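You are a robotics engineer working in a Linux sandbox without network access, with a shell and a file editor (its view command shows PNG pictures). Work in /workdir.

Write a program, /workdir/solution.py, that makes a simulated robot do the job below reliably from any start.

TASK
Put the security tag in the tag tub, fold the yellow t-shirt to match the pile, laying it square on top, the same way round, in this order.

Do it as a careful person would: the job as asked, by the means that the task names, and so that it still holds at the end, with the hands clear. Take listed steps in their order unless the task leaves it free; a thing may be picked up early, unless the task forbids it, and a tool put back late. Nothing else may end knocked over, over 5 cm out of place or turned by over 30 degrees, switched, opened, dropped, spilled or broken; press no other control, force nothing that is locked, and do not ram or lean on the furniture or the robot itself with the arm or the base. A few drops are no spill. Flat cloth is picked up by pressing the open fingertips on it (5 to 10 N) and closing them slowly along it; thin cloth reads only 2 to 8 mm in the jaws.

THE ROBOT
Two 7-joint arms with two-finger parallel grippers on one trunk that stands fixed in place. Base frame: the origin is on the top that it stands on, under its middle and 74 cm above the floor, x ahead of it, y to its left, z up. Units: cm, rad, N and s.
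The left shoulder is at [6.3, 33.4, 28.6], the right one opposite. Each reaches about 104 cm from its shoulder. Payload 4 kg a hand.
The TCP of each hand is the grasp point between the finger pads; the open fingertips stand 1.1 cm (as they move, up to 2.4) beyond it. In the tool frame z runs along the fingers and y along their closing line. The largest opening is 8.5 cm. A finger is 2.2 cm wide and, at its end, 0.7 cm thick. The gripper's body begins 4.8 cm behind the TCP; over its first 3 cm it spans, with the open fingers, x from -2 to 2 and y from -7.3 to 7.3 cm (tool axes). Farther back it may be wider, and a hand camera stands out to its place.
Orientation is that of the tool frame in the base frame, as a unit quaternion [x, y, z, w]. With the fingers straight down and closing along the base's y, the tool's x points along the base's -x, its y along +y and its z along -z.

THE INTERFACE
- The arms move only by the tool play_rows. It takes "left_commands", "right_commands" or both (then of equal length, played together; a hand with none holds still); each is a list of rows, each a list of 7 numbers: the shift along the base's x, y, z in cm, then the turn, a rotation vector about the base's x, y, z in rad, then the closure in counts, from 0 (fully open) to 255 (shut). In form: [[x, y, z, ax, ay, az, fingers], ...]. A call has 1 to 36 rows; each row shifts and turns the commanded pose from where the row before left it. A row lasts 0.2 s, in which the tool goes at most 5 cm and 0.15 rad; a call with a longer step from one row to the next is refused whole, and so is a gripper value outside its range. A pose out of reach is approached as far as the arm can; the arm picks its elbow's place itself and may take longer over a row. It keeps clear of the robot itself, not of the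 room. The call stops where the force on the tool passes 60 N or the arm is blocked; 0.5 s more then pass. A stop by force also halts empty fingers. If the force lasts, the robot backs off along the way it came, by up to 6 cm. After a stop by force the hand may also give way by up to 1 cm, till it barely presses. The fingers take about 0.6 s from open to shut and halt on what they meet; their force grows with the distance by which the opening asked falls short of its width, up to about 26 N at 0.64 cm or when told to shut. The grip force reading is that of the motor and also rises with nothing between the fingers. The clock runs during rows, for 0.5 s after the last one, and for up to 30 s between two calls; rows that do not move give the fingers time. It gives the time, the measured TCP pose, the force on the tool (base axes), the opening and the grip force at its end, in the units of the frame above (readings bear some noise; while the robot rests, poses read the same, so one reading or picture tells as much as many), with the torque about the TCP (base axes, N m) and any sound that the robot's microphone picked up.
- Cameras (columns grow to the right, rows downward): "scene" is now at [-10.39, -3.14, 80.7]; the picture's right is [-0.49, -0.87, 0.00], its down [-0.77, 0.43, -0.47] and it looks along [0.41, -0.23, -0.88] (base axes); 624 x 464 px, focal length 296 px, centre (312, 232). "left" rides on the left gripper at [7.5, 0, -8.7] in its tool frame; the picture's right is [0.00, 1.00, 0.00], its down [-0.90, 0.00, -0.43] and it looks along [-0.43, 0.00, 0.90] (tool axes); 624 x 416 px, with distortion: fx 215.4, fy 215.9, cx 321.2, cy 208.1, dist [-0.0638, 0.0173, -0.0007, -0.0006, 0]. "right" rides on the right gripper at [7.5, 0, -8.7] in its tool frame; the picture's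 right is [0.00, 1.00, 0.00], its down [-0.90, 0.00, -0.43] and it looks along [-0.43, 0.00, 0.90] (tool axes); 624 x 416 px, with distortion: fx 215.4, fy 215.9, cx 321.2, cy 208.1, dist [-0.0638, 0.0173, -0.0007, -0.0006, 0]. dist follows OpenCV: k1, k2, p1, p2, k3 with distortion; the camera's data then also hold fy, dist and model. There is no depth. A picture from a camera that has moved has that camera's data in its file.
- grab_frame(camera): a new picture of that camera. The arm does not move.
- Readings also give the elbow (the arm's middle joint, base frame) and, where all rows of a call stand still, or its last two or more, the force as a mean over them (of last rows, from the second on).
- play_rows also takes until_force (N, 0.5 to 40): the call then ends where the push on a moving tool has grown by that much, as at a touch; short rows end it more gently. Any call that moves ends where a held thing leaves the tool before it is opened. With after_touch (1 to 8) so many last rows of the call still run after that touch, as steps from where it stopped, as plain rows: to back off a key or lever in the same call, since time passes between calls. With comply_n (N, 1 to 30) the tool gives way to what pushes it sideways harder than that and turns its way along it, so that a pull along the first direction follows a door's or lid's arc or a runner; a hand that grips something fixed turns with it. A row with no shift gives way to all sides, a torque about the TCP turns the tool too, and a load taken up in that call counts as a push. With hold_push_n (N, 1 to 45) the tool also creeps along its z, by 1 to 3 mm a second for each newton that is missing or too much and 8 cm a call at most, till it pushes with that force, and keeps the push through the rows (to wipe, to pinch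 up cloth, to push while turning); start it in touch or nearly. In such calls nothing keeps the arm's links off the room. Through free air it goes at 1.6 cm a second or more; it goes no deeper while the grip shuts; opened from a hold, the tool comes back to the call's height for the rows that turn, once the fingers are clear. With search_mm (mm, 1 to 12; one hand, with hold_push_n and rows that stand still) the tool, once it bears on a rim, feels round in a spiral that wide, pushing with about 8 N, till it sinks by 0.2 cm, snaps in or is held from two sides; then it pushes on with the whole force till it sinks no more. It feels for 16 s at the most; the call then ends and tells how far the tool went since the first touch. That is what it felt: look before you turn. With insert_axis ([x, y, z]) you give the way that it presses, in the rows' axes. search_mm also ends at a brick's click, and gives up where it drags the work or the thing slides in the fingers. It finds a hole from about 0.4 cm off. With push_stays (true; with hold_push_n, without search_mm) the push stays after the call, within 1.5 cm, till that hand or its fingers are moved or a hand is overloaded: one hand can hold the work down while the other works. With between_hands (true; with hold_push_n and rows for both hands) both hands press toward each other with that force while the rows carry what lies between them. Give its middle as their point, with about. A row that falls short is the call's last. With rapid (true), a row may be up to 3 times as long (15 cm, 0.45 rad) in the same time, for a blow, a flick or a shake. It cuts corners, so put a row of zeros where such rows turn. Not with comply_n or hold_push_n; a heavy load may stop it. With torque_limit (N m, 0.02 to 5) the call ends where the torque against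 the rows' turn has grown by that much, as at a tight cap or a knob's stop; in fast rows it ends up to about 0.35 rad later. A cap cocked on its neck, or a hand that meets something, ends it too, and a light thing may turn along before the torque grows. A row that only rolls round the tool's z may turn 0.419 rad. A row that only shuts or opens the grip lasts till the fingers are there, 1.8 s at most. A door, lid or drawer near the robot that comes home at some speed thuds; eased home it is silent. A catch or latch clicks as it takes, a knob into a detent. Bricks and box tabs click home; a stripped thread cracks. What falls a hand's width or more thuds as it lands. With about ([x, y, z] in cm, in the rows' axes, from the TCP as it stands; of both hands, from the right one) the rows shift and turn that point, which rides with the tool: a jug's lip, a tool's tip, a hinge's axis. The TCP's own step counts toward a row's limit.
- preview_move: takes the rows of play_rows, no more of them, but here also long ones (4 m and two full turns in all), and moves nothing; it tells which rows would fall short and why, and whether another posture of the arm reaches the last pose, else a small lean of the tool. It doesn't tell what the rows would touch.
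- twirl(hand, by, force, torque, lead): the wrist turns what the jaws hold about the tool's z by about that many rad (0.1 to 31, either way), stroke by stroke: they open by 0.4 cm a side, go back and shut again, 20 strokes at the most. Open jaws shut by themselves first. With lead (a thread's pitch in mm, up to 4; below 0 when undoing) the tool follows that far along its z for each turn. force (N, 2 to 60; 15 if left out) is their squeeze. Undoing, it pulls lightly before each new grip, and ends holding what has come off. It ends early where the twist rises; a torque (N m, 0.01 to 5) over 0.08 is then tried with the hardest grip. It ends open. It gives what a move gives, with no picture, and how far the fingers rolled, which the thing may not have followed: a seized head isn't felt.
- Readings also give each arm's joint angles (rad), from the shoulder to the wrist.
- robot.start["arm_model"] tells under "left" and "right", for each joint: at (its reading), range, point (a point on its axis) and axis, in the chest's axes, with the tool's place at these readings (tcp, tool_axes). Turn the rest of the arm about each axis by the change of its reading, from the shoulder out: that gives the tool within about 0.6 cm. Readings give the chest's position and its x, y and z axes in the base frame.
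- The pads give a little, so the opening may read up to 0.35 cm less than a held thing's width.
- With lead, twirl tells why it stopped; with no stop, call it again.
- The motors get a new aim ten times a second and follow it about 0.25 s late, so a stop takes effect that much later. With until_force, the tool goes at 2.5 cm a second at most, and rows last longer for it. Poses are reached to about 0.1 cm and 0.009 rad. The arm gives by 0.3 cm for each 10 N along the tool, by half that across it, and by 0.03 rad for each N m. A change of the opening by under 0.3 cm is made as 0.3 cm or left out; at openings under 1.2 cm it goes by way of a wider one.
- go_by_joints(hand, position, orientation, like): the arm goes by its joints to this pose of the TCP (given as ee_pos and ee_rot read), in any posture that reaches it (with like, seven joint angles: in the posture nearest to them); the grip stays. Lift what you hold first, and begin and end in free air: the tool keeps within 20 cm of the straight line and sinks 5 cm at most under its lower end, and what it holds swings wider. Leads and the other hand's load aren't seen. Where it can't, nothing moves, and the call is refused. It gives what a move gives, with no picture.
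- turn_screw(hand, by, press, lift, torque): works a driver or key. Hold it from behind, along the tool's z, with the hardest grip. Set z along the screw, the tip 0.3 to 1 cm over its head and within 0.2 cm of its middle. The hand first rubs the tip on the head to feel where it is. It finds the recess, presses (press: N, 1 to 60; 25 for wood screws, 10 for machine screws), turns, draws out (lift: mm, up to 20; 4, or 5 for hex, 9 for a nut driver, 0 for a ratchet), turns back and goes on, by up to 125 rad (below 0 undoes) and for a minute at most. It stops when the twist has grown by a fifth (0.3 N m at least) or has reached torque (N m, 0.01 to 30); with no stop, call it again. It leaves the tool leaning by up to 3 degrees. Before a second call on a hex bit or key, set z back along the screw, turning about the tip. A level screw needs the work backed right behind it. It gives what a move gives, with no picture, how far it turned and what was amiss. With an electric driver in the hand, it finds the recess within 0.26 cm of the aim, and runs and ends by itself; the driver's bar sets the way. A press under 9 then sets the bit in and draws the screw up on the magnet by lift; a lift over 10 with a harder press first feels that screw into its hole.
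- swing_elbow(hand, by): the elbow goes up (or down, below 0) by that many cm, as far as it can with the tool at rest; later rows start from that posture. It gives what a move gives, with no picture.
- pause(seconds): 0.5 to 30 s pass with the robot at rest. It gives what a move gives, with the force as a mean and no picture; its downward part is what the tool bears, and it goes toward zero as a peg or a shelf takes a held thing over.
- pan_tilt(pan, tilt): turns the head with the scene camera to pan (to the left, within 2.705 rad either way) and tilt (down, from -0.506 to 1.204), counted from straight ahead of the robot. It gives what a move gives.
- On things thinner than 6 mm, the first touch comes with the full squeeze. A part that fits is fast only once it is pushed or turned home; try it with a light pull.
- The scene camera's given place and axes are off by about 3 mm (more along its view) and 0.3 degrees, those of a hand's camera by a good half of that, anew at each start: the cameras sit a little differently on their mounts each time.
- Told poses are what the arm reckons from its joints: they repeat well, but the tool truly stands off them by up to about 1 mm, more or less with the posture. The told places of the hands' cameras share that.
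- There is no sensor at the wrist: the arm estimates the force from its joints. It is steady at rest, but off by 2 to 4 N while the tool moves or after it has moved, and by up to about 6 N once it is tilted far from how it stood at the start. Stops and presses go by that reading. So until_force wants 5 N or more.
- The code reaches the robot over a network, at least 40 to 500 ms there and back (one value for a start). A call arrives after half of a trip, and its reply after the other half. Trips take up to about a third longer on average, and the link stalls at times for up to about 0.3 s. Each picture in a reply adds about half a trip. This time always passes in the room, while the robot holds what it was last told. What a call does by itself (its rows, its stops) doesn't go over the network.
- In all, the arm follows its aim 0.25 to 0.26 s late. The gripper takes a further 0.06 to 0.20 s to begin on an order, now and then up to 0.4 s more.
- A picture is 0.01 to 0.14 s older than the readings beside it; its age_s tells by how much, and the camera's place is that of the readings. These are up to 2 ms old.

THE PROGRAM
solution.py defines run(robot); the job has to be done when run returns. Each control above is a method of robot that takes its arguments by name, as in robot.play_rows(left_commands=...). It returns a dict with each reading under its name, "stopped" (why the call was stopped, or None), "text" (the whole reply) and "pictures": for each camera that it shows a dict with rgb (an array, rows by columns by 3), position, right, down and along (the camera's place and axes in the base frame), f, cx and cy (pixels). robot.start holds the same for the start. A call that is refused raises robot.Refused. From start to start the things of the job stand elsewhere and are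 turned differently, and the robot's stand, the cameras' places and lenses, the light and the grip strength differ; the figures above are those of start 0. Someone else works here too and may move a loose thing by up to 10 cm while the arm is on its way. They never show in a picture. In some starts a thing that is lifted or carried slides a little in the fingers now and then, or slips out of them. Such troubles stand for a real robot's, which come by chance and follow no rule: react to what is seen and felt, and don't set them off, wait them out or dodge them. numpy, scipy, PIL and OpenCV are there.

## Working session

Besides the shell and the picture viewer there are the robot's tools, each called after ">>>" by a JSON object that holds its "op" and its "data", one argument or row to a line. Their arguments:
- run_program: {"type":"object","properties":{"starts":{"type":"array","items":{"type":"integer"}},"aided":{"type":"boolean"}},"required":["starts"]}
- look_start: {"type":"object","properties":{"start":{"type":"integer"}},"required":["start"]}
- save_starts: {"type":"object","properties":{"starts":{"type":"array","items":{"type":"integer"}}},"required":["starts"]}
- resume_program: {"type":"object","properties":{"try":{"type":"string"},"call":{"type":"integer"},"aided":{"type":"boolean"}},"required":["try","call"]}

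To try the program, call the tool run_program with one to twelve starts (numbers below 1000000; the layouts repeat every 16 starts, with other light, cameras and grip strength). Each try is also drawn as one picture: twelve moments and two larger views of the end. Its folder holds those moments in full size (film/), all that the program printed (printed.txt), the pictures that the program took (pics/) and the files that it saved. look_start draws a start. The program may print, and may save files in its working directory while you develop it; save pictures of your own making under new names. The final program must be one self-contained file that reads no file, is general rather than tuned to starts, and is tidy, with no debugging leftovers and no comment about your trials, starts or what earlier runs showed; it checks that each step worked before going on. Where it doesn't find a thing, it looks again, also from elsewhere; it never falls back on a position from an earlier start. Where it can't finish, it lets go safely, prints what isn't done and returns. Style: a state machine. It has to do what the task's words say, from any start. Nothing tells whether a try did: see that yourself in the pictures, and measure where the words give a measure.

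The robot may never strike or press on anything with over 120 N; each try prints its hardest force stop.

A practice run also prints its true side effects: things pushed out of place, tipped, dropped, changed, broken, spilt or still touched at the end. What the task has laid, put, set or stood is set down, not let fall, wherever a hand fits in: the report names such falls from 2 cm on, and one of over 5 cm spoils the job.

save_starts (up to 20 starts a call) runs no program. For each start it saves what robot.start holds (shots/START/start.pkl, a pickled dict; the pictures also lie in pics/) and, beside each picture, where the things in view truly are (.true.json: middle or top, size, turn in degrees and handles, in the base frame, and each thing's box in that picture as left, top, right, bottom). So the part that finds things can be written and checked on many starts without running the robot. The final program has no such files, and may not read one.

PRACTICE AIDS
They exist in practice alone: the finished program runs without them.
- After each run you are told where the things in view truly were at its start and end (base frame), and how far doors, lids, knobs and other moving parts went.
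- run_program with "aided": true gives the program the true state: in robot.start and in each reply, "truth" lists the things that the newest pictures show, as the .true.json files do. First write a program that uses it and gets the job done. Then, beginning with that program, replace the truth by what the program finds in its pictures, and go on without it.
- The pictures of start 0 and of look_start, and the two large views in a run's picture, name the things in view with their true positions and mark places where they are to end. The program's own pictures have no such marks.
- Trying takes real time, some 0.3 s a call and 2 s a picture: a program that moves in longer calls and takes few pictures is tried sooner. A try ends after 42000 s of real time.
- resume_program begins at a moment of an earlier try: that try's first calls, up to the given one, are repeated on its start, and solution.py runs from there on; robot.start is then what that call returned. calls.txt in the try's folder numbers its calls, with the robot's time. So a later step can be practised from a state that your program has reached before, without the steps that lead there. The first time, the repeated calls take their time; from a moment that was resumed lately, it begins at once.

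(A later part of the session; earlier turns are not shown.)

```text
   NOTE lay_on_pile YAW right 130 YAW right 140 YAW right 150 | #61 t=135.9 real=0   r [40.0,-58.0,28.0] 165 [0,0] F0 w5 q[-0.1,0.1,0.6,1.6,-0.1,1.5,0.4] n26
===== 1 t 178 survey take_tag place_tag check_tag plan_lane take_sleeve take_hem lay_flat take_waist lay_halved fetch_pile take_side lay_on_pile inspect return_pile finish
   NOTE survey YAW left -130 YAW left -140 YAW left -150 YAW right 130 YAW right 140 YAW right 150 YAW right 160 YAW right 170 | #1 t=6.5 real=0   l [40.0,58.0,28.0] 195 [0,0] F0 w5 q[0.2,0.4,-0.5,1.4,0.2,1.3,0.4] n30 r 
   NOTE take_side CLEARANCE -4.5 YAW right 130 YAW right 140 | #57 t=120.4 real=0   l [20.5,-8.7,15.0] 180 [6,0] F0 w5 q[0.2,0.4,-0.5,1.4,0.2,1.3,-1.3] n27 r [36.9,-8.7,15.0] 0 [-6,0] F0 w5 q[2.0,-0.6,1.2,1.7,0.5,
   NOTE take_side CLEARANCE -1.3 YAW right 140 | #58 t=123.5 real=0   l [20.4,-8.7,0.2] 180 [6,0] F0 w0.3 q[0.2,0.4,-0.5,1.4,0.2,1.3,-1.3] n13 r [37.0,-8.7,0.2] 0 [-6,0] F0 w0.3 q[2.0,-0.6,1.2,1.7,0.
   NOTE lay_on_pile CLEARANCE -1.0 YAW right 130 YAW right 140 YAW right 150 | #59 t=128.6 real=0   l [22.6,30.4,38.3] 166 [13,28] F0 w0.3 q[0.2,0.4,-0.5,1.4,0.2,1.3,-0.8] n23 r [38.7,26.4,38.3] 346 [3,38] F0 w0.3 q[2.0,
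   NOTE lay_on_pile CLEARANCE -0.7 | #60 t=131.7 real=0   l [26.3,45.5,20.1] 166 [10,20] F0 w0.3 q[0.2,0.4,-0.5,1.4,0.2,1.3,0.3] n13 r [42.4,41.5,20.1] 346 [3,38] F0 w0.3 q[2.0,-0.6,1.2,1
   NOTE lay_on_pile CLEARANCE -1.2 LEAN left 50 LEAN left 60 STRAIN left 2 STRAIN left 4 | #61 t=135.2 real=0   l [22.5,29.9,8.5] 166 [16,42] F0 w0.3 q[0.2,0.4,-0.5,1.4,0.2,1.3,-1.0] n15 r [38.6,25.9,8.5] 346 [3,38] F0 w
   NOTE lay_on_pile CLEARANCE -1.0 | #62 t=137.1 real=0   l [20.5,26.6,16.1] 166 [16,42] F0 w5 q[0.2,0.4,-0.5,1.4,0.2,1.3,-1.1] n7 r [39.0,22.5,16.4] 346 [3,38] F0 w5 q[2.0,-0.6,1.2,1.7,0
   NOTE lay_on_pile YAW right 130 YAW right 140 | #63 t=139.8 real=0   l [19.5,26.6,24.1] 166 [16,42] F0 w5 q[0.2,0.4,-0.5,1.4,0.2,1.3,-1.1] n11 r [45.0,-15.0,28.0] 346 [0,0] F0 w5 q[2.0,-0.6,1.2,1.7,
   NOTE lay_on_pile YAW right 130 YAW right 140 | #64 t=145.1 real=0   r [40.0,-58.0,28.0] 165 [0,0] F0 w5 q[2.0,-0.6,1.2,1.7,0.5,1.6,0.4] n24
===== 2 t 159 survey take_tag place_tag check_tag plan_lane take_sleeve take_hem lay_flat take_waist lay_halved fetch_pile take_side lay_on_pile inspect return_pile finish
   NOTE survey YAW left 130 YAW left 140 YAW left 150 YAW right 130 | #1 t=5.9 real=0   l [40.0,58.0,28.0] 195 [0,0] F0 w5 q[0.5,0.2,1.1,1.7,-0.2,1.3,0.4] n27 r [40.0,-58.0,28.0] 165 [0,0] F0 w5 q[0.8,0.4,-0.0,1.3,0.0,1.
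   NOTE take_side CLEARANCE -1.2 YAW left -130 YAW left -140 YAW left -150 | #52 t=114.5 real=0   l [44.3,9.9,15.0] 360 [-6,0] F0 w5 q[0.5,0.2,1.1,1.7,-0.2,1.3,2.6] n26 r [27.9,9.9,15.0] 180 [6,0] F0 w5 q[0.8,0.4,-0.0,1.
   NOTE take_side CLEARANCE -1.3 YAW left -150 | #53 t=117.6 real=0   l [44.4,9.9,0.2] 360 [-6,0] F0 w0.3 q[0.5,0.2,1.1,1.7,-0.2,1.3,2.6] n13 r [27.8,9.9,0.2] 180 [6,0] F0 w0.3 q[0.8,0.4,-0.0,1.3,0.0
   NOTE lay_on_pile CLEARANCE -1.0 YAW left -150 | #54 t=122.7 real=0   l [39.4,-29.2,38.3] 346 [-15,-35] F0 w0.3 q[0.5,0.2,1.1,1.7,-0.2,1.3,2.6] n23 r [23.3,-25.2,38.3] 166 [-1,-31] F0 w0.3 q[0.8,0.4,
   NOTE lay_on_pile CLEARANCE -0.7 YAW left -140 YAW left -150 | #55 t=125.8 real=0   l [35.7,-44.3,20.1] 346 [-16,-40] F0 w0.3 q[0.5,0.2,1.1,1.7,-0.2,1.3,2.4] n13 r [19.6,-40.3,20.1] 166 [-1,-31] F0 w0.3 q[0.8,0.4,
   NOTE lay_on_pile CLEARANCE -0.7 YAW left -140 YAW left -150 | #56 t=128.5 real=0   l [39.5,-28.7,8.5] 346 [-15,-35] F0 w0.3 q[0.5,0.2,1.1,1.7,-0.2,1.3,2.6] n11 r [23.4,-24.7,8.5] 166 [-1,-31] F0 w0.3 q[0.8,0.4,-0
   NOTE lay_on_pile CLEARANCE -0.7 YAW left -150 | #57 t=130.4 real=0   l [41.5,-25.9,16.4] 346 [-15,-35] F0 w5 q[0.5,0.2,1.1,1.7,-0.2,1.3,2.6] n7 r [22.9,-21.9,16.9] 166 [-1,-31] F0 w5 q[0.8,0.4,-0.0,
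   NOTE lay_on_pile YAW left -150 YAW left -160 YAW left -170 | #58 t=133.3 real=0   l [45.0,15.0,28.0] 346 [0,0] F0 w5 q[0.5,0.2,1.1,1.7,-0.2,1.3,3.0] n12 r [21.9,-21.9,24.9] 166 [-1,-31] F0 w5 q[0.8,0.4,-0.0,1.3,
   NOTE lay_on_pile YAW left -130 YAW left -140 YAW left -150 YAW left -160 | #59 t=139.8 real=0   l [40.0,58.0,28.0] 195 [0,0] F0 w5 q[0.5,0.2,1.1,1.7,-0.2,1.3,0.4] n30
===== 4 t 180 survey take_tag place_tag check_tag plan_lane take_sleeve take_hem lay_flat take_waist lay_halved fetch_pile take_side lay_on_pile inspect return_pile finish
   NOTE survey YAW left -130 YAW left -140 YAW left -150 YAW left -160 YAW right 130 YAW right 140 YAW right 150 | #1 t=5.7 real=0   l [40.0,58.0,28.0] 195 [0,0] F0 w5 q[2.4,-0.7,1.3,1.8,0.7,1.6,0.4] n26 r [40.0,-58.0,28
   NOTE take_tag YAW left -130 YAW left -140 | #6 t=13.4 real=0   l [-1.5,11.3,15.0] 326 [24,-6] F0 w5 q[2.4,-0.7,1.3,1.8,0.7,1.6,1.3] n36
   NOTE place_tag YAW left -130 YAW left -140 | #10 t=25.1 real=0   l [19.9,19.1,17.0] 135 [-8,8] F0 w2.0 q[2.4,-0.7,1.3,1.8,0.7,1.6,0.0] n34
   NOTE take_side CLEARANCE -1.2 YAW left -130 YAW left -140 | #58 t=120.9 real=0   l [44.3,2.3,15.0] 360 [-6,0] F0 w5 q[2.4,-0.7,1.3,1.8,0.7,1.6,2.5] n27 r [27.9,2.3,15.0] 180 [6,0] F0 w5 q[-0.1,0.4,-0.7,1.5,0.2,
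   NOTE take_side CLEARANCE -1.3 YAW left -140 | #60 t=124.0 real=0   l [44.4,2.3,0.2] 360 [-6,0] F0 w0.3 q[2.4,-0.7,1.3,1.8,0.7,1.6,2.5] n13 r [27.8,2.3,0.2] 180 [6,0] F0 w0.3 q[-0.1,0.4,-0.7,1.5,0.
   NOTE lay_on_pile CLEARANCE -1.0 YAW left -130 YAW left -140 | #61 t=128.9 real=0   l [38.1,-34.6,38.3] 2 [-5,-38] F0 w0.3 q[2.4,-0.7,1.3,1.8,0.7,1.6,2.2] n22 r [21.5,-35.2,38.3] 182 [7,-30] F0 w0.3 q[-0.1,0.4,-0.
   NOTE lay_on_pile CLEARANCE -0.7 | #62 t=132.0 real=0   l [38.6,-50.1,20.1] 2 [-4,-48] F0 w0.3 q[2.4,-0.7,1.3,1.8,0.7,1.6,2.1] n13 r [22.1,-50.7,20.1] 182 [6,-20] F0 w0.3 q[-0.1,0.4,-0.
   NOTE lay_on_pile CLEARANCE -1.0 LEAN right 50 LEAN right 60 STRAIN right 2 STRAIN right 4 STRAIN right 6 | #63 t=135.9 real=0   l [38.1,-34.2,8.5] 2 [-5,-38] F0 w0.3 q[2.4,-0.7,1.3,1.8,0.7,1.6,2.2] n17 r [21.5,-34.7,8
   NOTE lay_on_pile CLEARANCE -0.1 LEAN right 50 | #64 t=137.8 real=0   l [39.2,-30.9,16.4] 2 [-5,-38] F0 w5 q[2.4,-0.7,1.3,1.8,0.7,1.6,2.2] n7 r [20.2,-30.6,15.5] 182 [8,-52] F0 w5 q[-0.1,0.4,-0.7,1.5
   NOTE lay_on_pile LEAN right 50 YAW left -130 YAW left -140 YAW left -150 | #65 t=140.9 real=0   l [45.0,15.0,28.0] 2 [0,0] F0 w5 q[2.4,-0.7,1.3,1.8,0.7,1.6,2.7] n13 r [19.2,-30.6,23.5] 182 [8,-52] F0 w5 q[-0.1,0.4,-0.
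   NOTE lay_on_pile YAW left -130 YAW left -140 YAW left -150 | #66 t=146.6 real=0   l [40.0,58.0,28.0] 195 [0,0] F0 w5 q[2.4,-0.7,1.3,1.8,0.7,1.6,0.4] n26
   NOTE inspect LEAN right 50 | #68 t=149.3 real=0   r [36.2,-41.9,30.5] 164 [-14,4] F0 w5 q[-0.1,0.4,-0.7,1.5,0.2,1.3,0.0] n11
===== 5 t 175 survey take_tag place_tag check_tag plan_lane take_sleeve take_hem lay_flat take_waist lay_halved fetch_pile take_side lay_on_pile inspect return_pile finish
   NOTE survey YAW left -130 YAW left -140 YAW left -150 YAW right 130 YAW right 140 YAW right 150 YAW right 160 | #1 t=5.5 real=0   l [40.0,58.0,28.0] 195 [0,0] F0 w5 q[-0.1,0.3,-0.7,1.6,0.2,1.3,0.4] n25 r [40.0,-58.0,2
   NOTE take_side CLEARANCE -4.7 YAW right 130 YAW right 140 | #54 t=115.8 real=0   l [20.5,-2.3,15.0] 180 [6,0] F0 w5 q[-0.1,0.3,-0.7,1.6,0.2,1.3,-1.3] n27 r [36.9,-2.3,15.0] 0 [-6,0] F0 w5 q[-0.6,0.4,-1.3,1.6,0.
   NOTE take_side CLEARANCE -1.3 YAW right 140 | #55 t=118.9 real=0   l [20.4,-2.3,0.2] 180 [6,0] F0 w0.3 q[-0.1,0.3,-0.7,1.6,0.2,1.3,-1.3] n13 r [37.0,-2.3,0.2] 0 [-6,0] F0 w0.3 q[-0.6,0.4,-1.3,1.6,
   NOTE lay_on_pile CLEARANCE -1.0 YAW right 130 YAW right 140 | #56 t=124.0 real=0   l [22.9,36.2,38.3] 170 [11,29] F0 w0.3 q[-0.1,0.3,-0.7,1.6,0.2,1.3,-0.7] n23 r [39.2,33.4,38.3] 350 [1,38] F0 w0.3 q[-0.6,0.4,-1.
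   NOTE lay_on_pile CLEARANCE -0.7 | #57 t=127.1 real=0   l [25.5,51.5,20.1] 170 [10,22] F0 w0.3 q[-0.1,0.3,-0.7,1.6,0.2,1.3,0.6] n13 r [41.9,48.6,20.1] 350 [2,44] F0 w0.3 q[-0.6,0.4,-1.3
   NOTE lay_on_pile CLEARANCE -1.2 LEAN left 50 LEAN left 60 LEAN left 70 STRAIN left 2 STRAIN left 4 STRAIN left 6 STRAIN left 8 | #58 t=131.0 real=0   l [22.8,35.8,8.5] 170 [16,58] F0 w0.3 q[-0.1,0.3,-0.7,1.6,0.2,1.3,-
   NOTE lay_on_pile CLEARANCE 0.9 LEAN left 60 | #59 t=132.9 real=0   l [20.9,31.4,14.9] 170 [16,58] F0 w5 q[-0.1,0.3,-0.7,1.6,0.2,1.3,-1.2] n7 r [39.7,29.5,16.5] 350 [1,38] F0 w5 q[-0.6,0.4,-1.3,1.6
   NOTE lay_on_pile LEAN left 60 YAW right 130 YAW right 140 YAW right 150 | #60 t=135.8 real=0   l [19.9,31.4,22.9] 170 [16,58] F0 w5 q[-0.1,0.3,-0.7,1.6,0.2,1.3,-1.2] n12 r [45.0,-15.0,28.0] 350 [0,0] F0 w5 q[-0.6,0.4,
   NOTE lay_on_pile YAW right 130 YAW right 140 | #61 t=141.7 real=0   r [40.0,-58.0,28.0] 165 [0,0] F0 w5 q[-0.6,0.4,-1.3,1.6,0.3,1.5,0.4] n27
   NOTE inspect LEAN left 50 LEAN left 60 | #62 t=145.2 real=0   l [36.2,41.9,30.5] 196 [-14,-4] F0 w5 q[-0.1,0.3,-0.7,1.6,0.2,1.3,-0.0] n15
===== 7 t 170 survey take_tag place_tag check_tag plan_lane take_sleeve take_hem lay_flat take_waist lay_halved fetch_pile take_side lay_on_pile inspect return_pile finish
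   NOTE survey YAW left -130 YAW left -140 YAW left -150 YAW right -130 YAW right -140 YAW right -150 YAW right -160 YAW right -170 | #1 t=6.5 real=0   l [40.0,58.0,28.0] 195 [0,0] F0 w5 q[0.2,0.4,-0.5,1.5,0.2,1.3,0.4] n
   NOTE take_side CLEARANCE -1.2 YAW right 130 YAW right 140 | #52 t=114.2 real=0   l [23.7,-2.3,15.0] 180 [6,0] F0 w5 q[0.2,0.4,-0.5,1.5,0.2,1.3,-1.2] n24 r [40.1,-2.3,15.0] 0 [-6,0] F0 w5 q[0.6,0.5,1.1,1.5,-0.5,
   NOTE take_side CLEARANCE -1.3 YAW right 140 | #53 t=117.3 real=0   l [23.6,-2.3,0.2] 180 [6,0] F0 w0.3 q[0.2,0.4,-0.5,1.5,0.2,1.3,-1.2] n13 r [40.2,-2.3,0.2] 0 [-6,0] F0 w0.3 q[0.6,0.5,1.1,1.5,-0.
   NOTE lay_on_pile CLEARANCE -1.0 LEAN right 50 YAW right 140 YAW right 150 | #54 t=122.4 real=0   l [25.1,33.4,38.3] 193 [-1,31] F0 w0.3 q[0.2,0.4,-0.5,1.5,0.2,1.3,-0.9] n23 r [41.3,37.1,38.3] 13 [-18,50] F0 w0.3 q[0.6
   NOTE lay_on_pile CLEARANCE 1.1 LEAN right 50 LEAN right 60 LEAN right 70 YAW right 140 YAW right 150 | #55 t=125.5 real=0   l [21.6,48.5,20.1] 193 [0,26] F0 w0.3 q[0.2,0.4,-0.5,1.5,0.2,1.3,-0.2] n13 r [37.8,52.2,20.1]
   NOTE lay_on_pile CLEARANCE -1.1 LEAN right 50 LEAN right 60 YAW right 140 | #56 t=128.2 real=0   l [25.2,32.9,8.5] 193 [-1,31] F0 w0.3 q[0.2,0.4,-0.5,1.5,0.2,1.3,-0.9] n11 r [41.4,36.6,8.5] 13 [-14,36] F0 w0.3 q[0.6,0
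   NOTE lay_on_pile CLEARANCE -0.7 YAW right 140 YAW right 150 | #57 t=130.1 real=0   l [24.6,30.1,16.9] 193 [-1,31] F0 w5 q[0.2,0.4,-0.5,1.5,0.2,1.3,-1.0] n7 r [43.3,33.7,16.5] 13 [-14,36] F0 w5 q[0.6,0.5,1.1,1.5,-
   NOTE lay_on_pile STRAIN right 2 YAW right 150 YAW right 160 YAW right 170 | #58 t=133.2 real=0   l [23.6,30.1,24.9] 193 [-1,31] F0 w5 q[0.2,0.4,-0.5,1.5,0.2,1.3,-1.1] n13 r [45.0,-15.0,28.0] 13 [0,0] F0 w5 q[0.6,0.5,1
   NOTE lay_on_pile YAW right 130 YAW right 140 YAW right 150 YAW right 160 | #59 t=139.9 real=0   r [40.0,-58.0,28.0] 165 [0,0] F0 w5 q[0.6,0.5,1.1,1.5,-0.5,1.4,0.4] n31
===== 10 t 168 survey take_tag place_tag check_tag plan_lane take_sleeve take_hem lay_flat take_waist lay_halved fetch_pile take_side lay_on_pile inspect return_pile finish
   NOTE survey YAW left -130 YAW left -140 YAW right -130 YAW right -140 YAW right -150 | #1 t=5.9 real=0   l [40.0,58.0,28.0] 195 [0,0] F0 w5 q[0.6,0.5,-0.2,1.0,0.1,1.7,0.4] n27 r [40.0,-58.0,28.0] 165 [0,0] F0 w5 q[-0.
   NOTE fetch_pile LEAN left 50 LEAN left 60 LEAN left 70 STRAIN left 2 | #45 t=96.9 real=0   l [9.6,32.5,18.7] 180 [-4,66] F0 w5 q[0.6,0.5,-0.2,1.0,0.1,1.7,-1.4] n14
   NOTE fetch_pile LEAN left 70 STRAIN left 2 | #46 t=98.2 real=0   l [10.6,32.5,3.8] 180 [-2,70] F0 w5 q[0.6,0.5,-0.2,1.0,0.1,1.7,-1.4] n4
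   NOTE fetch_pile LEAN left 60 LEAN left 70 STRAIN left 2 | #47 t=100.3 real=0   l [19.4,32.3,2.8] 180 [6,44] F0 w5 q[0.6,0.5,-0.2,1.0,0.1,1.7,-1.2] n8
   NOTE fetch_pile LEAN left 50 | #49 t=102.3 real=0   l [14.9,32.4,16.0] 180 [4,50] F0 w5 q[0.6,0.5,-0.2,1.0,0.1,1.7,-1.3] n4
   NOTE fetch_pile LEAN left 50 | #50 t=105.6 real=0   l [37.5,31.7,29.4] 178 [-10,0] F0 w5 q[0.6,0.5,-0.2,1.0,0.1,1.7,-0.0] n14
   NOTE take_side CLEARANCE -1.6 YAW right 130 YAW right 140 YAW right 150 | #54 t=113.4 real=0   l [23.7,-11.3,15.0] 180 [6,0] F0 w5 q[0.6,0.5,-0.2,1.0,0.1,1.7,-1.3] n26 r [40.1,-11.3,15.0] 0 [-6,0] F0 w5 q[-0.2,0.4,0.6
   NOTE take_side CLEARANCE -1.3 YAW right 150 | #55 t=116.5 real=0   l [23.6,-11.3,0.2] 180 [6,0] F0 w0.3 q[0.6,0.5,-0.2,1.0,0.1,1.7,-1.3] n13 r [40.2,-11.3,0.2] 0 [-6,0] F0 w0.3 q[-0.2,0.4,0.6,1.4,
   NOTE lay_on_pile CLEARANCE -1.0 YAW right 130 YAW right 140 YAW right 150 | #56 t=121.4 real=0   l [23.4,26.9,38.3] 177 [8,30] F0 w0.3 q[0.6,0.5,-0.2,1.0,0.1,1.7,-1.0] n22 r [40.0,26.0,38.3] 357 [-4,38] F0 w0.3 q[-0.2
   NOTE lay_on_pile CLEARANCE -0.7 YAW right 130 | #57 t=124.5 real=0   l [24.2,42.4,20.1] 177 [6,26] F0 w0.3 q[0.6,0.5,-0.2,1.0,0.1,1.7,-0.3] n13 r [40.8,41.5,20.1] 357 [-4,38] F0 w0.3 q[-0.2,0.4,0.6,
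   NOTE lay_on_pile CLEARANCE -1.6 YAW right 130 | #58 t=127.2 real=0   l [23.4,26.4,8.5] 177 [8,30] F0 w0.3 q[0.6,0.5,-0.2,1.0,0.1,1.7,-1.0] n11 r [40.0,25.5,8.5] 357 [-4,38] F0 w0.3 q[-0.2,0.4,0.6,1.
   NOTE lay_on_pile CLEARANCE -0.7 YAW right 130 | #59 t=129.1 real=0   l [22.0,23.8,16.9] 177 [8,30] F0 w5 q[0.6,0.5,-0.2,1.0,0.1,1.7,-1.1] n7 r [41.0,22.2,16.5] 357 [-4,38] F0 w5 q[-0.2,0.4,0.6,1.4,-
   NOTE lay_on_pile YAW right 140 YAW right 150 | #60 t=131.8 real=0   l [21.0,23.8,24.9] 177 [8,30] F0 w5 q[0.6,0.5,-0.2,1.0,0.1,1.7,-1.1] n11 r [45.0,-15.0,28.0] 357 [0,0] F0 w5 q[-0.2,0.4,0.6,1.4,-
   NOTE lay_on_pile YAW right 130 YAW right 140 YAW right 150 | #61 t=137.5 real=0   r [40.0,-58.0,28.0] 165 [0,0] F0 w5 q[-0.2,0.4,0.6,1.4,-0.2,1.4,0.4] n26
===== 13 t 179 survey take_tag place_tag check_tag plan_lane take_sleeve take_hem lay_flat take_waist lay_halved fetch_pile take_side lay_on_pile inspect return_pile finish
   NOTE survey YAW left -130 YAW left -140 YAW left -150 YAW right 130 YAW right 140 YAW right 150 YAW right 160 YAW right 170 | #1 t=6.3 real=0   l [40.0,58.0,28.0] 195 [0,0] F0 w5 q[-0.1,0.3,-0.8,1.4,0.2,1.4,0.4] n29 r
   NOTE take_side CLEARANCE -4.7 YAW right 130 YAW right 140 | #53 t=120.4 real=0   l [20.5,-2.3,15.0] 180 [6,0] F0 w5 q[-0.1,0.3,-0.8,1.4,0.2,1.4,-1.3] n27 r [36.9,-2.3,15.0] 0 [-6,0] F0 w5 q[-0.7,0.7,-1.5,1.6,0.
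   NOTE take_side CLEARANCE -1.3 YAW right 140 | #54 t=123.5 real=0   l [20.4,-2.3,0.2] 180 [6,0] F0 w0.3 q[-0.1,0.3,-0.8,1.4,0.2,1.4,-1.3] n13 r [37.0,-2.3,0.2] 0 [-6,0] F0 w0.3 q[-0.7,0.7,-1.5,1.6,
   NOTE lay_on_pile CLEARANCE -1.0 YAW right 130 YAW right 140 | #55 t=128.4 real=0   l [23.7,34.9,38.3] 180 [6,30] F0 w0.3 q[-0.1,0.3,-0.8,1.4,0.2,1.4,-0.8] n22 r [40.3,34.9,38.3] 0 [-6,40] F0 w0.3 q[-0.7,0.7,-1.5,
   NOTE lay_on_pile CLEARANCE -0.7 LEAN right 50 YAW right 130 | #56 t=131.5 real=0   l [23.7,50.4,20.1] 180 [6,22] F0 w0.3 q[-0.1,0.3,-0.8,1.4,0.2,1.4,0.3] n13 r [40.3,50.4,20.1] 0 [-6,52] F0 w0.3 q[-0.7,0.7,-1.5,1
   NOTE lay_on_pile CLEARANCE -1.1 LEAN left 50 LEAN left 60 STRAIN left 2 STRAIN left 4 YAW right 130 | #57 t=135.0 real=0   l [23.7,34.4,8.5] 180 [6,46] F0 w0.3 q[-0.1,0.3,-0.8,1.4,0.2,1.4,-1.0] n15 r [40.3,34.4,8.5] 0
   NOTE lay_on_pile CLEARANCE -0.8 YAW right 130 | #58 t=136.9 real=0   l [22.5,30.6,16.0] 180 [6,46] F0 w5 q[-0.1,0.3,-0.8,1.4,0.2,1.4,-1.1] n7 r [41.5,31.1,16.5] 0 [-6,38] F0 w5 q[-0.7,0.7,-1.5,1.6,0
   NOTE lay_on_pile YAW right 130 YAW right 140 YAW right 150 YAW right 160 | #59 t=140.0 real=0   l [21.5,30.6,24.0] 180 [6,46] F0 w5 q[-0.1,0.3,-0.8,1.4,0.2,1.4,-1.1] n13 r [45.0,-15.0,28.0] 0 [0,0] F0 w5 q[-0.7,0.7,-1
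   NOTE lay_on_pile YAW right 130 YAW right 140 YAW right 150 | #60 t=145.7 real=0   r [40.0,-58.0,28.0] 165 [0,0] F0 w5 q[-0.7,0.7,-1.5,1.6,0.7,1.5,0.4] n26
===== 15 t 170 survey take_tag place_tag check_tag plan_lane take_sleeve take_hem lay_flat take_waist lay_halved fetch_pile take_side lay_on_pile inspect return_pile finish
   NOTE survey YAW left -130 YAW left -140 YAW left -150 YAW right 130 YAW right 140 YAW right 150 YAW right 160 | #1 t=6.3 real=0   l [40.0,58.0,28.0] 195 [0,0] F0 w5 q[0.1,0.4,-0.5,1.6,0.2,1.2,0.4] n29 r [40.0,-58.0,28
   NOTE take_waist CLEARANCE 1.2 | #27 t=60.4 real=0   l [16.8,24.9,15.0] 90 [0,30] F0 w5 q[0.1,0.4,-0.5,1.6,0.2,1.2,0.4] n22 r [16.8,-3.8,15.0] 270 [0,0] F0 w5 q[-0.5,0.5,-1.1,1.5,0.5,
   NOTE take_waist CLEARANCE 1.3 | #29 t=63.5 real=0   l [16.8,24.9,0.6] 90 [0,30] F0 w0.3 q[0.1,0.4,-0.5,1.6,0.2,1.2,0.4] n13 r [16.8,-3.9,0.1] 270 [0,0] F0 w0.3 q[-0.5,0.5,-1.1,1.5,0.
   NOTE take_side CLEARANCE -5.8 YAW right 130 YAW right 140 | #53 t=111.2 real=0   l [20.5,1.3,15.0] 180 [6,0] F0 w5 q[0.1,0.4,-0.5,1.6,0.2,1.2,-1.2] n27 r [36.9,1.3,15.0] 360 [-6,0] F0 w5 q[-0.5,0.5,-1.1,1.5,0.5
   NOTE take_side CLEARANCE -1.3 YAW right 140 | #54 t=114.3 real=0   l [20.4,1.3,0.2] 180 [6,0] F0 w0.3 q[0.1,0.4,-0.5,1.6,0.2,1.2,-1.2] n13 r [37.0,1.3,0.2] 360 [-6,0] F0 w0.3 q[-0.5,0.5,-1.1,1.5,0
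   NOTE lay_on_pile CLEARANCE -1.0 YAW right 130 YAW right 140 | #55 t=119.2 real=0   l [23.7,38.5,38.3] 180 [6,30] F0 w0.3 q[0.1,0.4,-0.5,1.6,0.2,1.2,-0.7] n22 r [40.3,38.5,38.3] 360 [-6,44] F0 w0.3 q[-0.5,0.5,-1.1
   NOTE lay_on_pile CLEARANCE -0.2 LEAN right 50 LEAN right 60 | #56 t=122.3 real=0   l [23.7,54.0,20.1] 180 [6,26] F0 w0.3 q[0.1,0.4,-0.5,1.6,0.2,1.2,0.4] n13 r [40.3,54.0,20.1] 360 [-6,60] F0 w0.3 q[-0.5,0.5,-1.1,
   NOTE lay_on_pile CLEARANCE -1.1 LEAN left 50 LEAN left 60 LEAN right 50 LEAN right 60 STRAIN left 2 STRAIN left 4 STRAIN left 6 | #57 t=126.0 real=0   l [23.7,38.0,8.5] 180 [6,56] F0 w0.3 q[0.1,0.4,-0.5,1.6,0.2,1.2,-1
   NOTE lay_on_pile CLEARANCE 0.3 LEAN left 60 YAW right 130 | #58 t=127.9 real=0   l [22.5,33.6,15.2] 180 [6,56] F0 w5 q[0.1,0.4,-0.5,1.6,0.2,1.2,-1.1] n7 r [41.5,34.7,16.5] 360 [-6,38] F0 w5 q[-0.5,0.5,-1.1,1.5,
   NOTE lay_on_pile LEAN left 60 YAW right 130 YAW right 140 YAW right 150 YAW right 160 | #59 t=131.2 real=0   l [21.5,33.6,23.2] 180 [6,56] F0 w5 q[0.1,0.4,-0.5,1.6,0.2,1.2,-1.1] n14 r [45.0,-15.0,28.0] 360 [0,0] F0 w5
   NOTE lay_on_pile YAW right 130 YAW right 140 YAW right 150 | #60 t=136.9 real=0   r [40.0,-58.0,28.0] 165 [0,0] F0 w5 q[-0.5,0.5,-1.1,1.5,0.5,1.4,0.4] n26
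   NOTE inspect LEAN left 50 LEAN left 60 | #61 t=140.6 real=0   l [34.2,45.4,30.8] 204 [-9,-4] F0 w5 q[0.1,0.4,-0.5,1.6,0.2,1.2,-0.0] n16
```

```bash
cd /workdir; ls; wc -l src/*.py dev/*.py; cat mk.sh; cat src/a_base.py
```

```text
cam.py
crop.py
dev
hangv.py
mk.sh
mont.py
ov.py
pics
runs
shots
solution.py
src
src_old
stage.py
start0
sur
v
   364 src/a_base.py
   230 src/b_see.py
   595 src/c_job.py
    19 dev/d1.py
     2 dev/d2.py
    18 dev/e1.py
    14 dev/e2.py
    18 dev/e3.py
    12 dev/e4.py
    33 dev/e5.py
    50 dev/e6.py
   139 dev/e7.py
   157 dev/e8.py
    13 dev/e9.py
   165 dev/lib0.py
   179 dev/lib1.py
     9 dev/mkvar.py
    73 dev/mock.py
    78 dev/spy.py
    26 dev/t_heap.py
    34 dev/t_see.py
  2228 total
#!/bin/bash
cd /workdir
cat src/a_base.py src/b_see.py src/c_job.py > solution.py
if [ -n "$1" ]; then cat dev/spy.py dev/$1.py >> solution.py; fi
"""Puts the security tag in its tub, then folds the t-shirt and lays it on the pile.

Lengths are in cm and angles in degrees, in the base frame. A hand's pose is told by the place of
its closed fingertips, its yaw (the way along the width of the pads, at right angles to the closing
line) and its lean (the way in which the fingers point away from straight down).
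"""
from collections import Counter
from contextlib import suppress
from dataclasses import dataclass

import cv2
import numpy as np
from scipy.optimize import least_squares
from scipy.spatial.transform import Rotation

HANDS = ('left', 'right')
SIDE = {'left': 1, 'right': -1}
OTHER = {'left': 'right', 'right': 'left'}
ACROSS = np.array([0.0, 1.0])

# The robot.
SHOULDER = {hand: np.array([6.0, 33.0 * SIDE[hand], 28.6]) for hand in HANDS}
TIP = 2.4                       # closed fingertips beyond the TCP
WRIST = 33.35                   # wrist centre behind the closed fingertips
UPPER_ARM, FOREARM = 42.1, 31.4
SPAN = (26.5, 70.0)             # usable distance from shoulder to wrist
CAMERA = (7.5, 0.0, -11.1)      # a hand's camera, from the closed fingertips
TWIST = 122.0                   # usable yaw to either side of the wrist's middle
MAST_RADIUS, ARM_RADIUS = 5.5, 5.5
# Balls (x, y, z from the fingertips, radius) that cover hand, camera and wrist.
HAND_BALLS = np.array([[0, 4.5, -7, 2.3], [0, -4.5, -7, 2.3], [0, 0, -13, 4.5], [7.5, 0, -11, 2.8],
                       [-6, 0, -12, 2.0], [0, 0, -20, 4.7], [5.5, 0, -20, 3.5], [0, 0, -27, 4.7]])

# The things: the corners of one half of the outline, along and across, and the height.
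TAG_SHAPE = ([(-2.7, 1.0), (2.7, 1.0)], 1.5)
TUB_SHAPE = ([(-5.4, 4.6), (-4.6, 5.4), (4.6, 5.4), (5.4, 4.6)], 5.0)
PILE_SHAPE = ([(-10.3, 7.4), (-9.4, 8.3), (8.6, 8.5), (10.9, 4.9)], 6.3)
PILE_LENGTH, PILE_WIDTH, PILE_TOP = 21.0, 17.0, PILE_SHAPE[1]


class Trouble(Exception):
    """A move did not end where it was meant to."""


# ---------------------------------------------------------------- geometry

def wrap(angle):
    return (angle + 180.0) % 360.0 - 180.0


def unit(angle):
    return np.stack([np.cos(np.radians(angle)), np.sin(np.radians(angle))], -1)


def heading(vector):
    vector = np.asarray(vector)
    return np.degrees(np.arctan2(vector[..., 1], vector[..., 0]))


def norm(vector):
    return np.linalg.norm(vector, axis=-1)


def excess(value):
    return np.maximum(value, 0.0)


def tilting(lean):
    lean = np.radians(lean)
    return Rotation.from_rotvec(np.stack([lean[..., 1], -lean[..., 0], 0 * lean[..., 0]], -1))


def orientation(yaw, lean):
    return tilting(lean) * Rotation.from_euler('z', yaw, degrees=True) * Rotation.from_quat([0, 1, 0, 0])


def yaw_and_lean(rotation):
    axis = rotation.apply([0, 0, 1])
    lean = unit(heading(axis)) * np.degrees(np.arccos(np.clip(-axis[2], -1, 1)))
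    return np.degrees((orientation(0, lean).inv() * rotation).as_rotvec()[2]) * -1, lean


def finger_axis(lean):
    lean = np.radians(lean)
    angle = norm(lean)[..., None]
    return np.concatenate([lean * np.sinc(angle / np.pi), -np.cos(angle)], -1)


def closure(opening):
    """Gripper counts for an opening; 0 shuts with full force."""
    if opening <= 0:
        return 255
    return float(np.interp(opening, [0, 2.7, 4.5, 5.2, 8.5], [228, 172, 120, 100, 0]))


def shortening(opening):
    """How far the fingertips draw back as they open."""
    return float(np.interp(opening, [0, 2, 3.5, 5.2, 7, 8.5], [0, 0.02, 0.1, 0.3, 0.75, 1.3]))


# ---------------------------------------------------------------- reach

LEANS = np.array([(a, b) for a in range(-72, 73, 2) for b in range(-72, 73, 2) if np.hypot(a, b) <= 72], float)


def middle_yaw(hand, tip, lean):
    """The yaw at which the last joint stands in the middle of its range."""
    wrist = np.asarray(tip[:3], float) - WRIST * finger_axis(lean)
    return heading(wrist - SHOULDER[hand]) + 180.0


def strain(hand, tip, leans, roomy=False):
    """For each lean, by how much the arm would be out of reach or too near to the robot itself.

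    With `roomy` the upper arm also keeps from standing upright, where the arm may change its posture.
    """
    shoulder = SHOULDER[hand]
    axes = finger_axis(leans)
    wrists = tip - WRIST * axes
    span = norm(wrists - shoulder)
    total = excess(SPAN[0] - span) + excess(span - SPAN[1])
    if roomy:
        total += excess(FOREARM + 5 - norm(wrists - shoulder - (0, 0, UPPER_ARM)))
    for back, radius in ((6, 4), (12, 6), (20, 6), (27, 5), (WRIST, 5.5)):
        spots = tip - back * axes
        own = np.hypot(norm(spots[:, :2] - shoulder[:2]), excess(spots[:, 2] - 33))
        other = norm(spots[:, :2] - SHOULDER[OTHER[hand]][:2])
        total += excess(radius + MAST_RADIUS + 0.5 - norm(spots[:, :2]))
        total += excess(radius + ARM_RADIUS + 0.5 - own) + excess(radius + ARM_RADIUS + 2 - other)
    arm = wrists[:, :2] - shoulder[:2]
    share = np.clip(-(arm @ shoulder[:2]) / np.maximum(norm(arm) ** 2, 1e-6), 0, 1)
    total += excess(2 * MAST_RADIUS - norm(shoulder[:2] + share[:, None] * arm))
    return total + 20 * ((wrists[:, 0] < shoulder[0]) & (wrists[:, 1] * SIDE[hand] < 0))


def reachable_lean(hand, tip, wish=(0, 0), stiff=None, roomy=False):
    """The lean nearest to the wish that the arm can take; changes along the heading `stiff` count more."""
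    wish = np.asarray(wish, float)
    leans = np.vstack([wish, LEANS])
    cost = norm(leans - wish) + 40 * strain(hand, np.asarray(tip[:3], float), leans, roomy)
    if stiff is not None:
        cost += 3 * np.abs((leans - wish) @ unit(stiff))
    return leans[np.argmin(cost)]


def easier_yaw(hand, tip, yaw, lean=None):
    """Of a yaw and its opposite, the one that twists the wrist less."""
    middle = middle_yaw(hand, tip, reachable_lean(hand, tip) if lean is None else lean)
    return middle + wrap(2 * (yaw - middle)) / 2


def plan_grip(hand, tip, yaws, posts=()):
    """The cheapest (cost, yaw, lean) for the fingertips at `tip`, clear of posts (xy, radius, height)."""
    tip = np.asarray(tip, float)
    posts = [((0, 0), MAST_RADIUS, 99), *((SHOULDER[h][:2], ARM_RADIUS, 35) for h in HANDS), *posts]
    leans = LEANS[norm(LEANS) <= 52]
    base = norm(leans) + 40 * strain(hand, tip, leans)
    middle = middle_yaw(hand, tip, leans)
    plans = []
    for yaw in yaws:
        twist = np.abs(wrap(yaw - middle))
        cost = base + 2 * np.abs(leans @ unit(yaw + 90)) + 0.05 * twist + 3 * excess(twist - TWIST)
        balls = tip + np.einsum('nij,kj->nki', orientation(yaw, leans).as_matrix(), HAND_BALLS[:, :3])
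        radii = HAND_BALLS[:, 3] + 1.0
        cost += 20 * excess(radii - balls[..., 2]).sum(1)
        for centre, radius, height in posts:
            gap = np.hypot(excess(norm(balls[..., :2] - centre) - radius), excess(balls[..., 2] - height))
            cost += 20 * excess(radii - gap).sum(1)
        plans.append((cost.min(), yaw, leans[np.argmin(cost)]))
    return min(plans, key=lambda plan: plan[0])


def doorway(hand, state):
    """The nearest state in front of the mast and the arms' bases, where a hand has room to turn."""
    state = state.copy()
    if state[0] < 22:
        out = state[1] * SIDE[hand]
        limit = 16 + 2 * excess(state[0] - 8)
        out = max(out, 56) if out > 33 else np.clip(out, -limit, limit)
        state[:2] = 32 if 0 < out < 33 else 24, out * SIDE[hand]
    return state


def route(hand, start, end):
    """States that lead over the things, on an arc round the shoulder."""
    lifted = [np.array([*state[:2], max(state[2], 15), *state[3:]]) for state in (start, end)]
    if norm(end[:2] - start[:2]) < 12 and abs(end[3] - start[3]) < 20:
        return [start, lifted[0], *[lifted[1]] * 10, end]
    pivot = SHOULDER[hand][:2]
    first, last = (doorway(hand, state) for state in lifted)
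    polar = np.array([(norm(state[:2] - pivot), heading(state[:2] - pivot)) for state in (first, last)])
    arc = []
    for share in np.linspace(0, 1, 5):
        state = first + share * (last - first)
        radius, bearing = polar[0] + share * (polar[1] - polar[0])
        bulge = min(1.0, norm(last[:2] - first[:2]) * min(share, 1 - share) / 12)
        state[:2] = pivot + (radius + bulge * (np.clip(radius, 40, 46) - radius)) * unit(bearing)
        state[4:6] = reachable_lean(hand, state, state[4:6], roomy=True)
        middle = middle_yaw(hand, state, state[4:6])
        state[3] = middle + np.clip(state[3] - middle, -TWIST - 20, TWIST + 20)
        arc.append(state)
    out, back = np.linspace(lifted[0], arc[0], 4)[1:-1], np.linspace(arc[-1], lifted[1], 4)[1:-1]
    for state in (*out, *back):
        state[4:6] = reachable_lean(hand, state, state[4:6])
    return [start, lifted[0], *out, *arc, *back, lifted[1], end]


# ---------------------------------------------------------------- motion

@dataclass
class To:
    """A waypoint; what is left out stays as it is. The lean is a wish unless `exact` is set."""
    at: object = None
    z: float = None
    by: object = None
    yaw: float = None
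    lean: object = None
    opening: float = None
    exact: bool = False


class Arms:
    """Moves the hands along waypoints. A state is [x, y, z, yaw, lean x, lean y, closure]."""

    def __init__(self, robot):
        self.robot = robot
        self.reading = dict(robot.start)
        self.state, self.wish = {}, {}
        for hand in HANDS:
            gripping = self.reading[hand + '_finger_force'] > 15
            self.state[hand] = np.array([*self.pose(hand), closure(0 if gripping else self.opening(hand))])
            self.wish[hand] = self.state[hand][4:6].copy()

    def call(self, control, **arguments):
        reply = getattr(self.robot, control)(**arguments)
        self.reading.update(reply)
        return reply

    def opening(self, hand):
        return self.reading[hand + '_grip_width']

    def tip(self, hand):
        return self.state[hand][:3].copy()

    def yaw(self, hand):
        return self.state[hand][3]

    def lean(self, hand):
        return self.state[hand][4:6].copy()

    def pose(self, hand):
        """The measured pose, with the yaw counted on as far as the wrist is wound."""
        yaw, lean = yaw_and_lean(Rotation.from_quat(self.reading[hand + '_ee_rot']))
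        tip = np.array(self.reading[hand + '_ee_pos']) + TIP * finger_axis(lean)
        wound = middle_yaw(hand, tip, lean) - SIDE[hand] * np.degrees(self.reading[hand + '_joint angles'][6])
        return np.array([*tip, wound + wrap(yaw - wound), *lean])

    def targets(self, hand, waypoints):
        states = [self.state[hand].copy()]
        for point in waypoints:
            state = states[-1].copy()
            if point.at is not None:
                state[:len(point.at)] = point.at
            if point.z is not None:
                state[2] = point.z
            if point.by is not None:
                state[:3] += point.by
            if point.lean is not None:
                state[4:6] = self.wish[hand] = np.array(point.lean, float)
            if not point.exact:
                state[4:6] = reachable_lean(hand, state, self.wish[hand])
            if point.yaw is not None:
                middle = middle_yaw(hand, state, state[4:6])
                state[3] = middle + wrap(point.yaw - middle)
            if point.opening is not None:
                state[6] = closure(point.opening)
            states.append(state)
        return states

    @staticmethod
    def rows(states):
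        turns = [orientation(state[3], state[4:6]) for state in states]
        places = [state[:3] - TIP * finger_axis(state[4:6]) for state in states]
        return [[*map(float, places[i] - places[i - 1]), *map(float, (turns[i] * turns[i - 1].inv()).as_rotvec()),
                 int(round(states[i][6]))] for i in range(1, len(states))]

    def move(self, paths, **settings):
        """Plays the hands' waypoints together."""
        self.follow({hand: self.targets(hand, path) for hand, path in paths.items()}, **settings)

    def follow(self, targets, step=4.5, least=1, **options):
        """Plays the hands' states together, with at most `step` cm a row and at least `least` rows a leg."""
        legs = max(map(len, targets.values())) - 1
        steps, counts = np.broadcast_to(step, legs), np.broadcast_to(least, legs)
        tracks = {hand: [states[0]] for hand, states in targets.items()}
        for leg in range(legs):
            ends = {hand: (states[min(leg, len(states) - 1)], states[min(leg + 1, len(states) - 1)])
                    for hand, states in targets.items()}
            count = max(counts[leg], *(int(np.ceil(max(norm(b[:3] - a[:3]) / steps[leg], norm(b[3:6] - a[3:6]) / 8.4,
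                                                       abs(b[6] - a[6]) / 255) - 1e-6))
                                       for a, b in ends.values()))
            while count:
                parts = {hand: list(np.linspace(a, b, count + 1)) for hand, (a, b) in ends.items()}
                if all(norm(row[:3]) < 4.95 and norm(row[3:6]) < 0.149
                       for part in parts.values() for row in self.rows(part)):
                    for hand, part in parts.items():
                        tracks[hand] += part[1:]
                    break
                count += 1
        total = max(map(len, tracks.values())) - 1
        for first in range(0, total, 36):
            self.play({hand: track[first:first + 37] for hand, track in tracks.items()}, options)

    def play(self, tracks, options):
        reply = self.call('play_rows', **{hand + '_commands': self.rows(track) for hand, track in tracks.items()},
                          **options)
        misses = []
        for hand, track in tracks.items():
            state, pose = track[-1].copy(), self.pose(hand)
            miss = norm(state[:3] - pose[:3])
            pressing = norm(self.reading[hand + '_force']) > 4
            if reply['stopped'] or miss > (1.5 if pressing else 0.4):
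                state[:6] = pose
            self.state[hand] = state
            misses.append(miss)
        if max(misses) > 2.5 or (reply['stopped'] and 'until_force' not in options):
            raise Trouble(reply['stopped'] or f'a hand stopped {max(misses):.1f} cm short')

    def go(self, hand, *waypoints, **settings):
        self.move({hand: waypoints}, **settings)

    def travel(self, goals):
        """Takes hands through free air to their goals, and leaves the arms in the plain elbow-up posture."""
        routes = {hand: route(hand, *self.targets(hand, [goal])) for hand, goal in goals.items()}
        try:
            self.follow(routes, step=4.9, least=0)
        except Trouble as trouble:
            print(f'going by the joints, since {trouble}')
        for hand, states in routes.items():
            self.settle(hand, states[-1])

    def settle(self, hand, state):
        """Goes to a state by the joints, unless the arm stands there in the plain posture."""
        middle = middle_yaw(hand, state, state[4:6])
        plain = -SIDE[hand] * np.radians([middle - 180, 0, 0, 0, 0, 0, state[3] - middle]) + (0, 0.4, 0, 1.6, 0, 1.1, 0)
        joints = self.reading[hand + '_joint angles']
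        arrived = norm(self.tip(hand) - state[:3]) < 1.5 and abs(self.yaw(hand) - state[3]) < 5
        if arrived and max(abs(joints[i] - plain[i]) for i in (0, 2)) < 1.5 and abs(joints[4]) < 2.0:
            return
        if not arrived and self.tip(hand)[2] < 12:
            self.go(hand, To(z=15, exact=True))
        try:
            self.call('go_by_joints', hand=hand, like=[float(v) for v in plain],
                      position=[float(v) for v in state[:3] - TIP * finger_axis(state[4:6])],
                      orientation=[float(v) for v in orientation(state[3], state[4:6]).as_quat()])
        except self.robot.Refused:
            if not arrived:
                raise
        self.state[hand][:6] = self.pose(hand)

    def look(self, camera, height=0.0):
        return View(self.call('grab_frame', camera=camera)['pictures'][camera], height)
```

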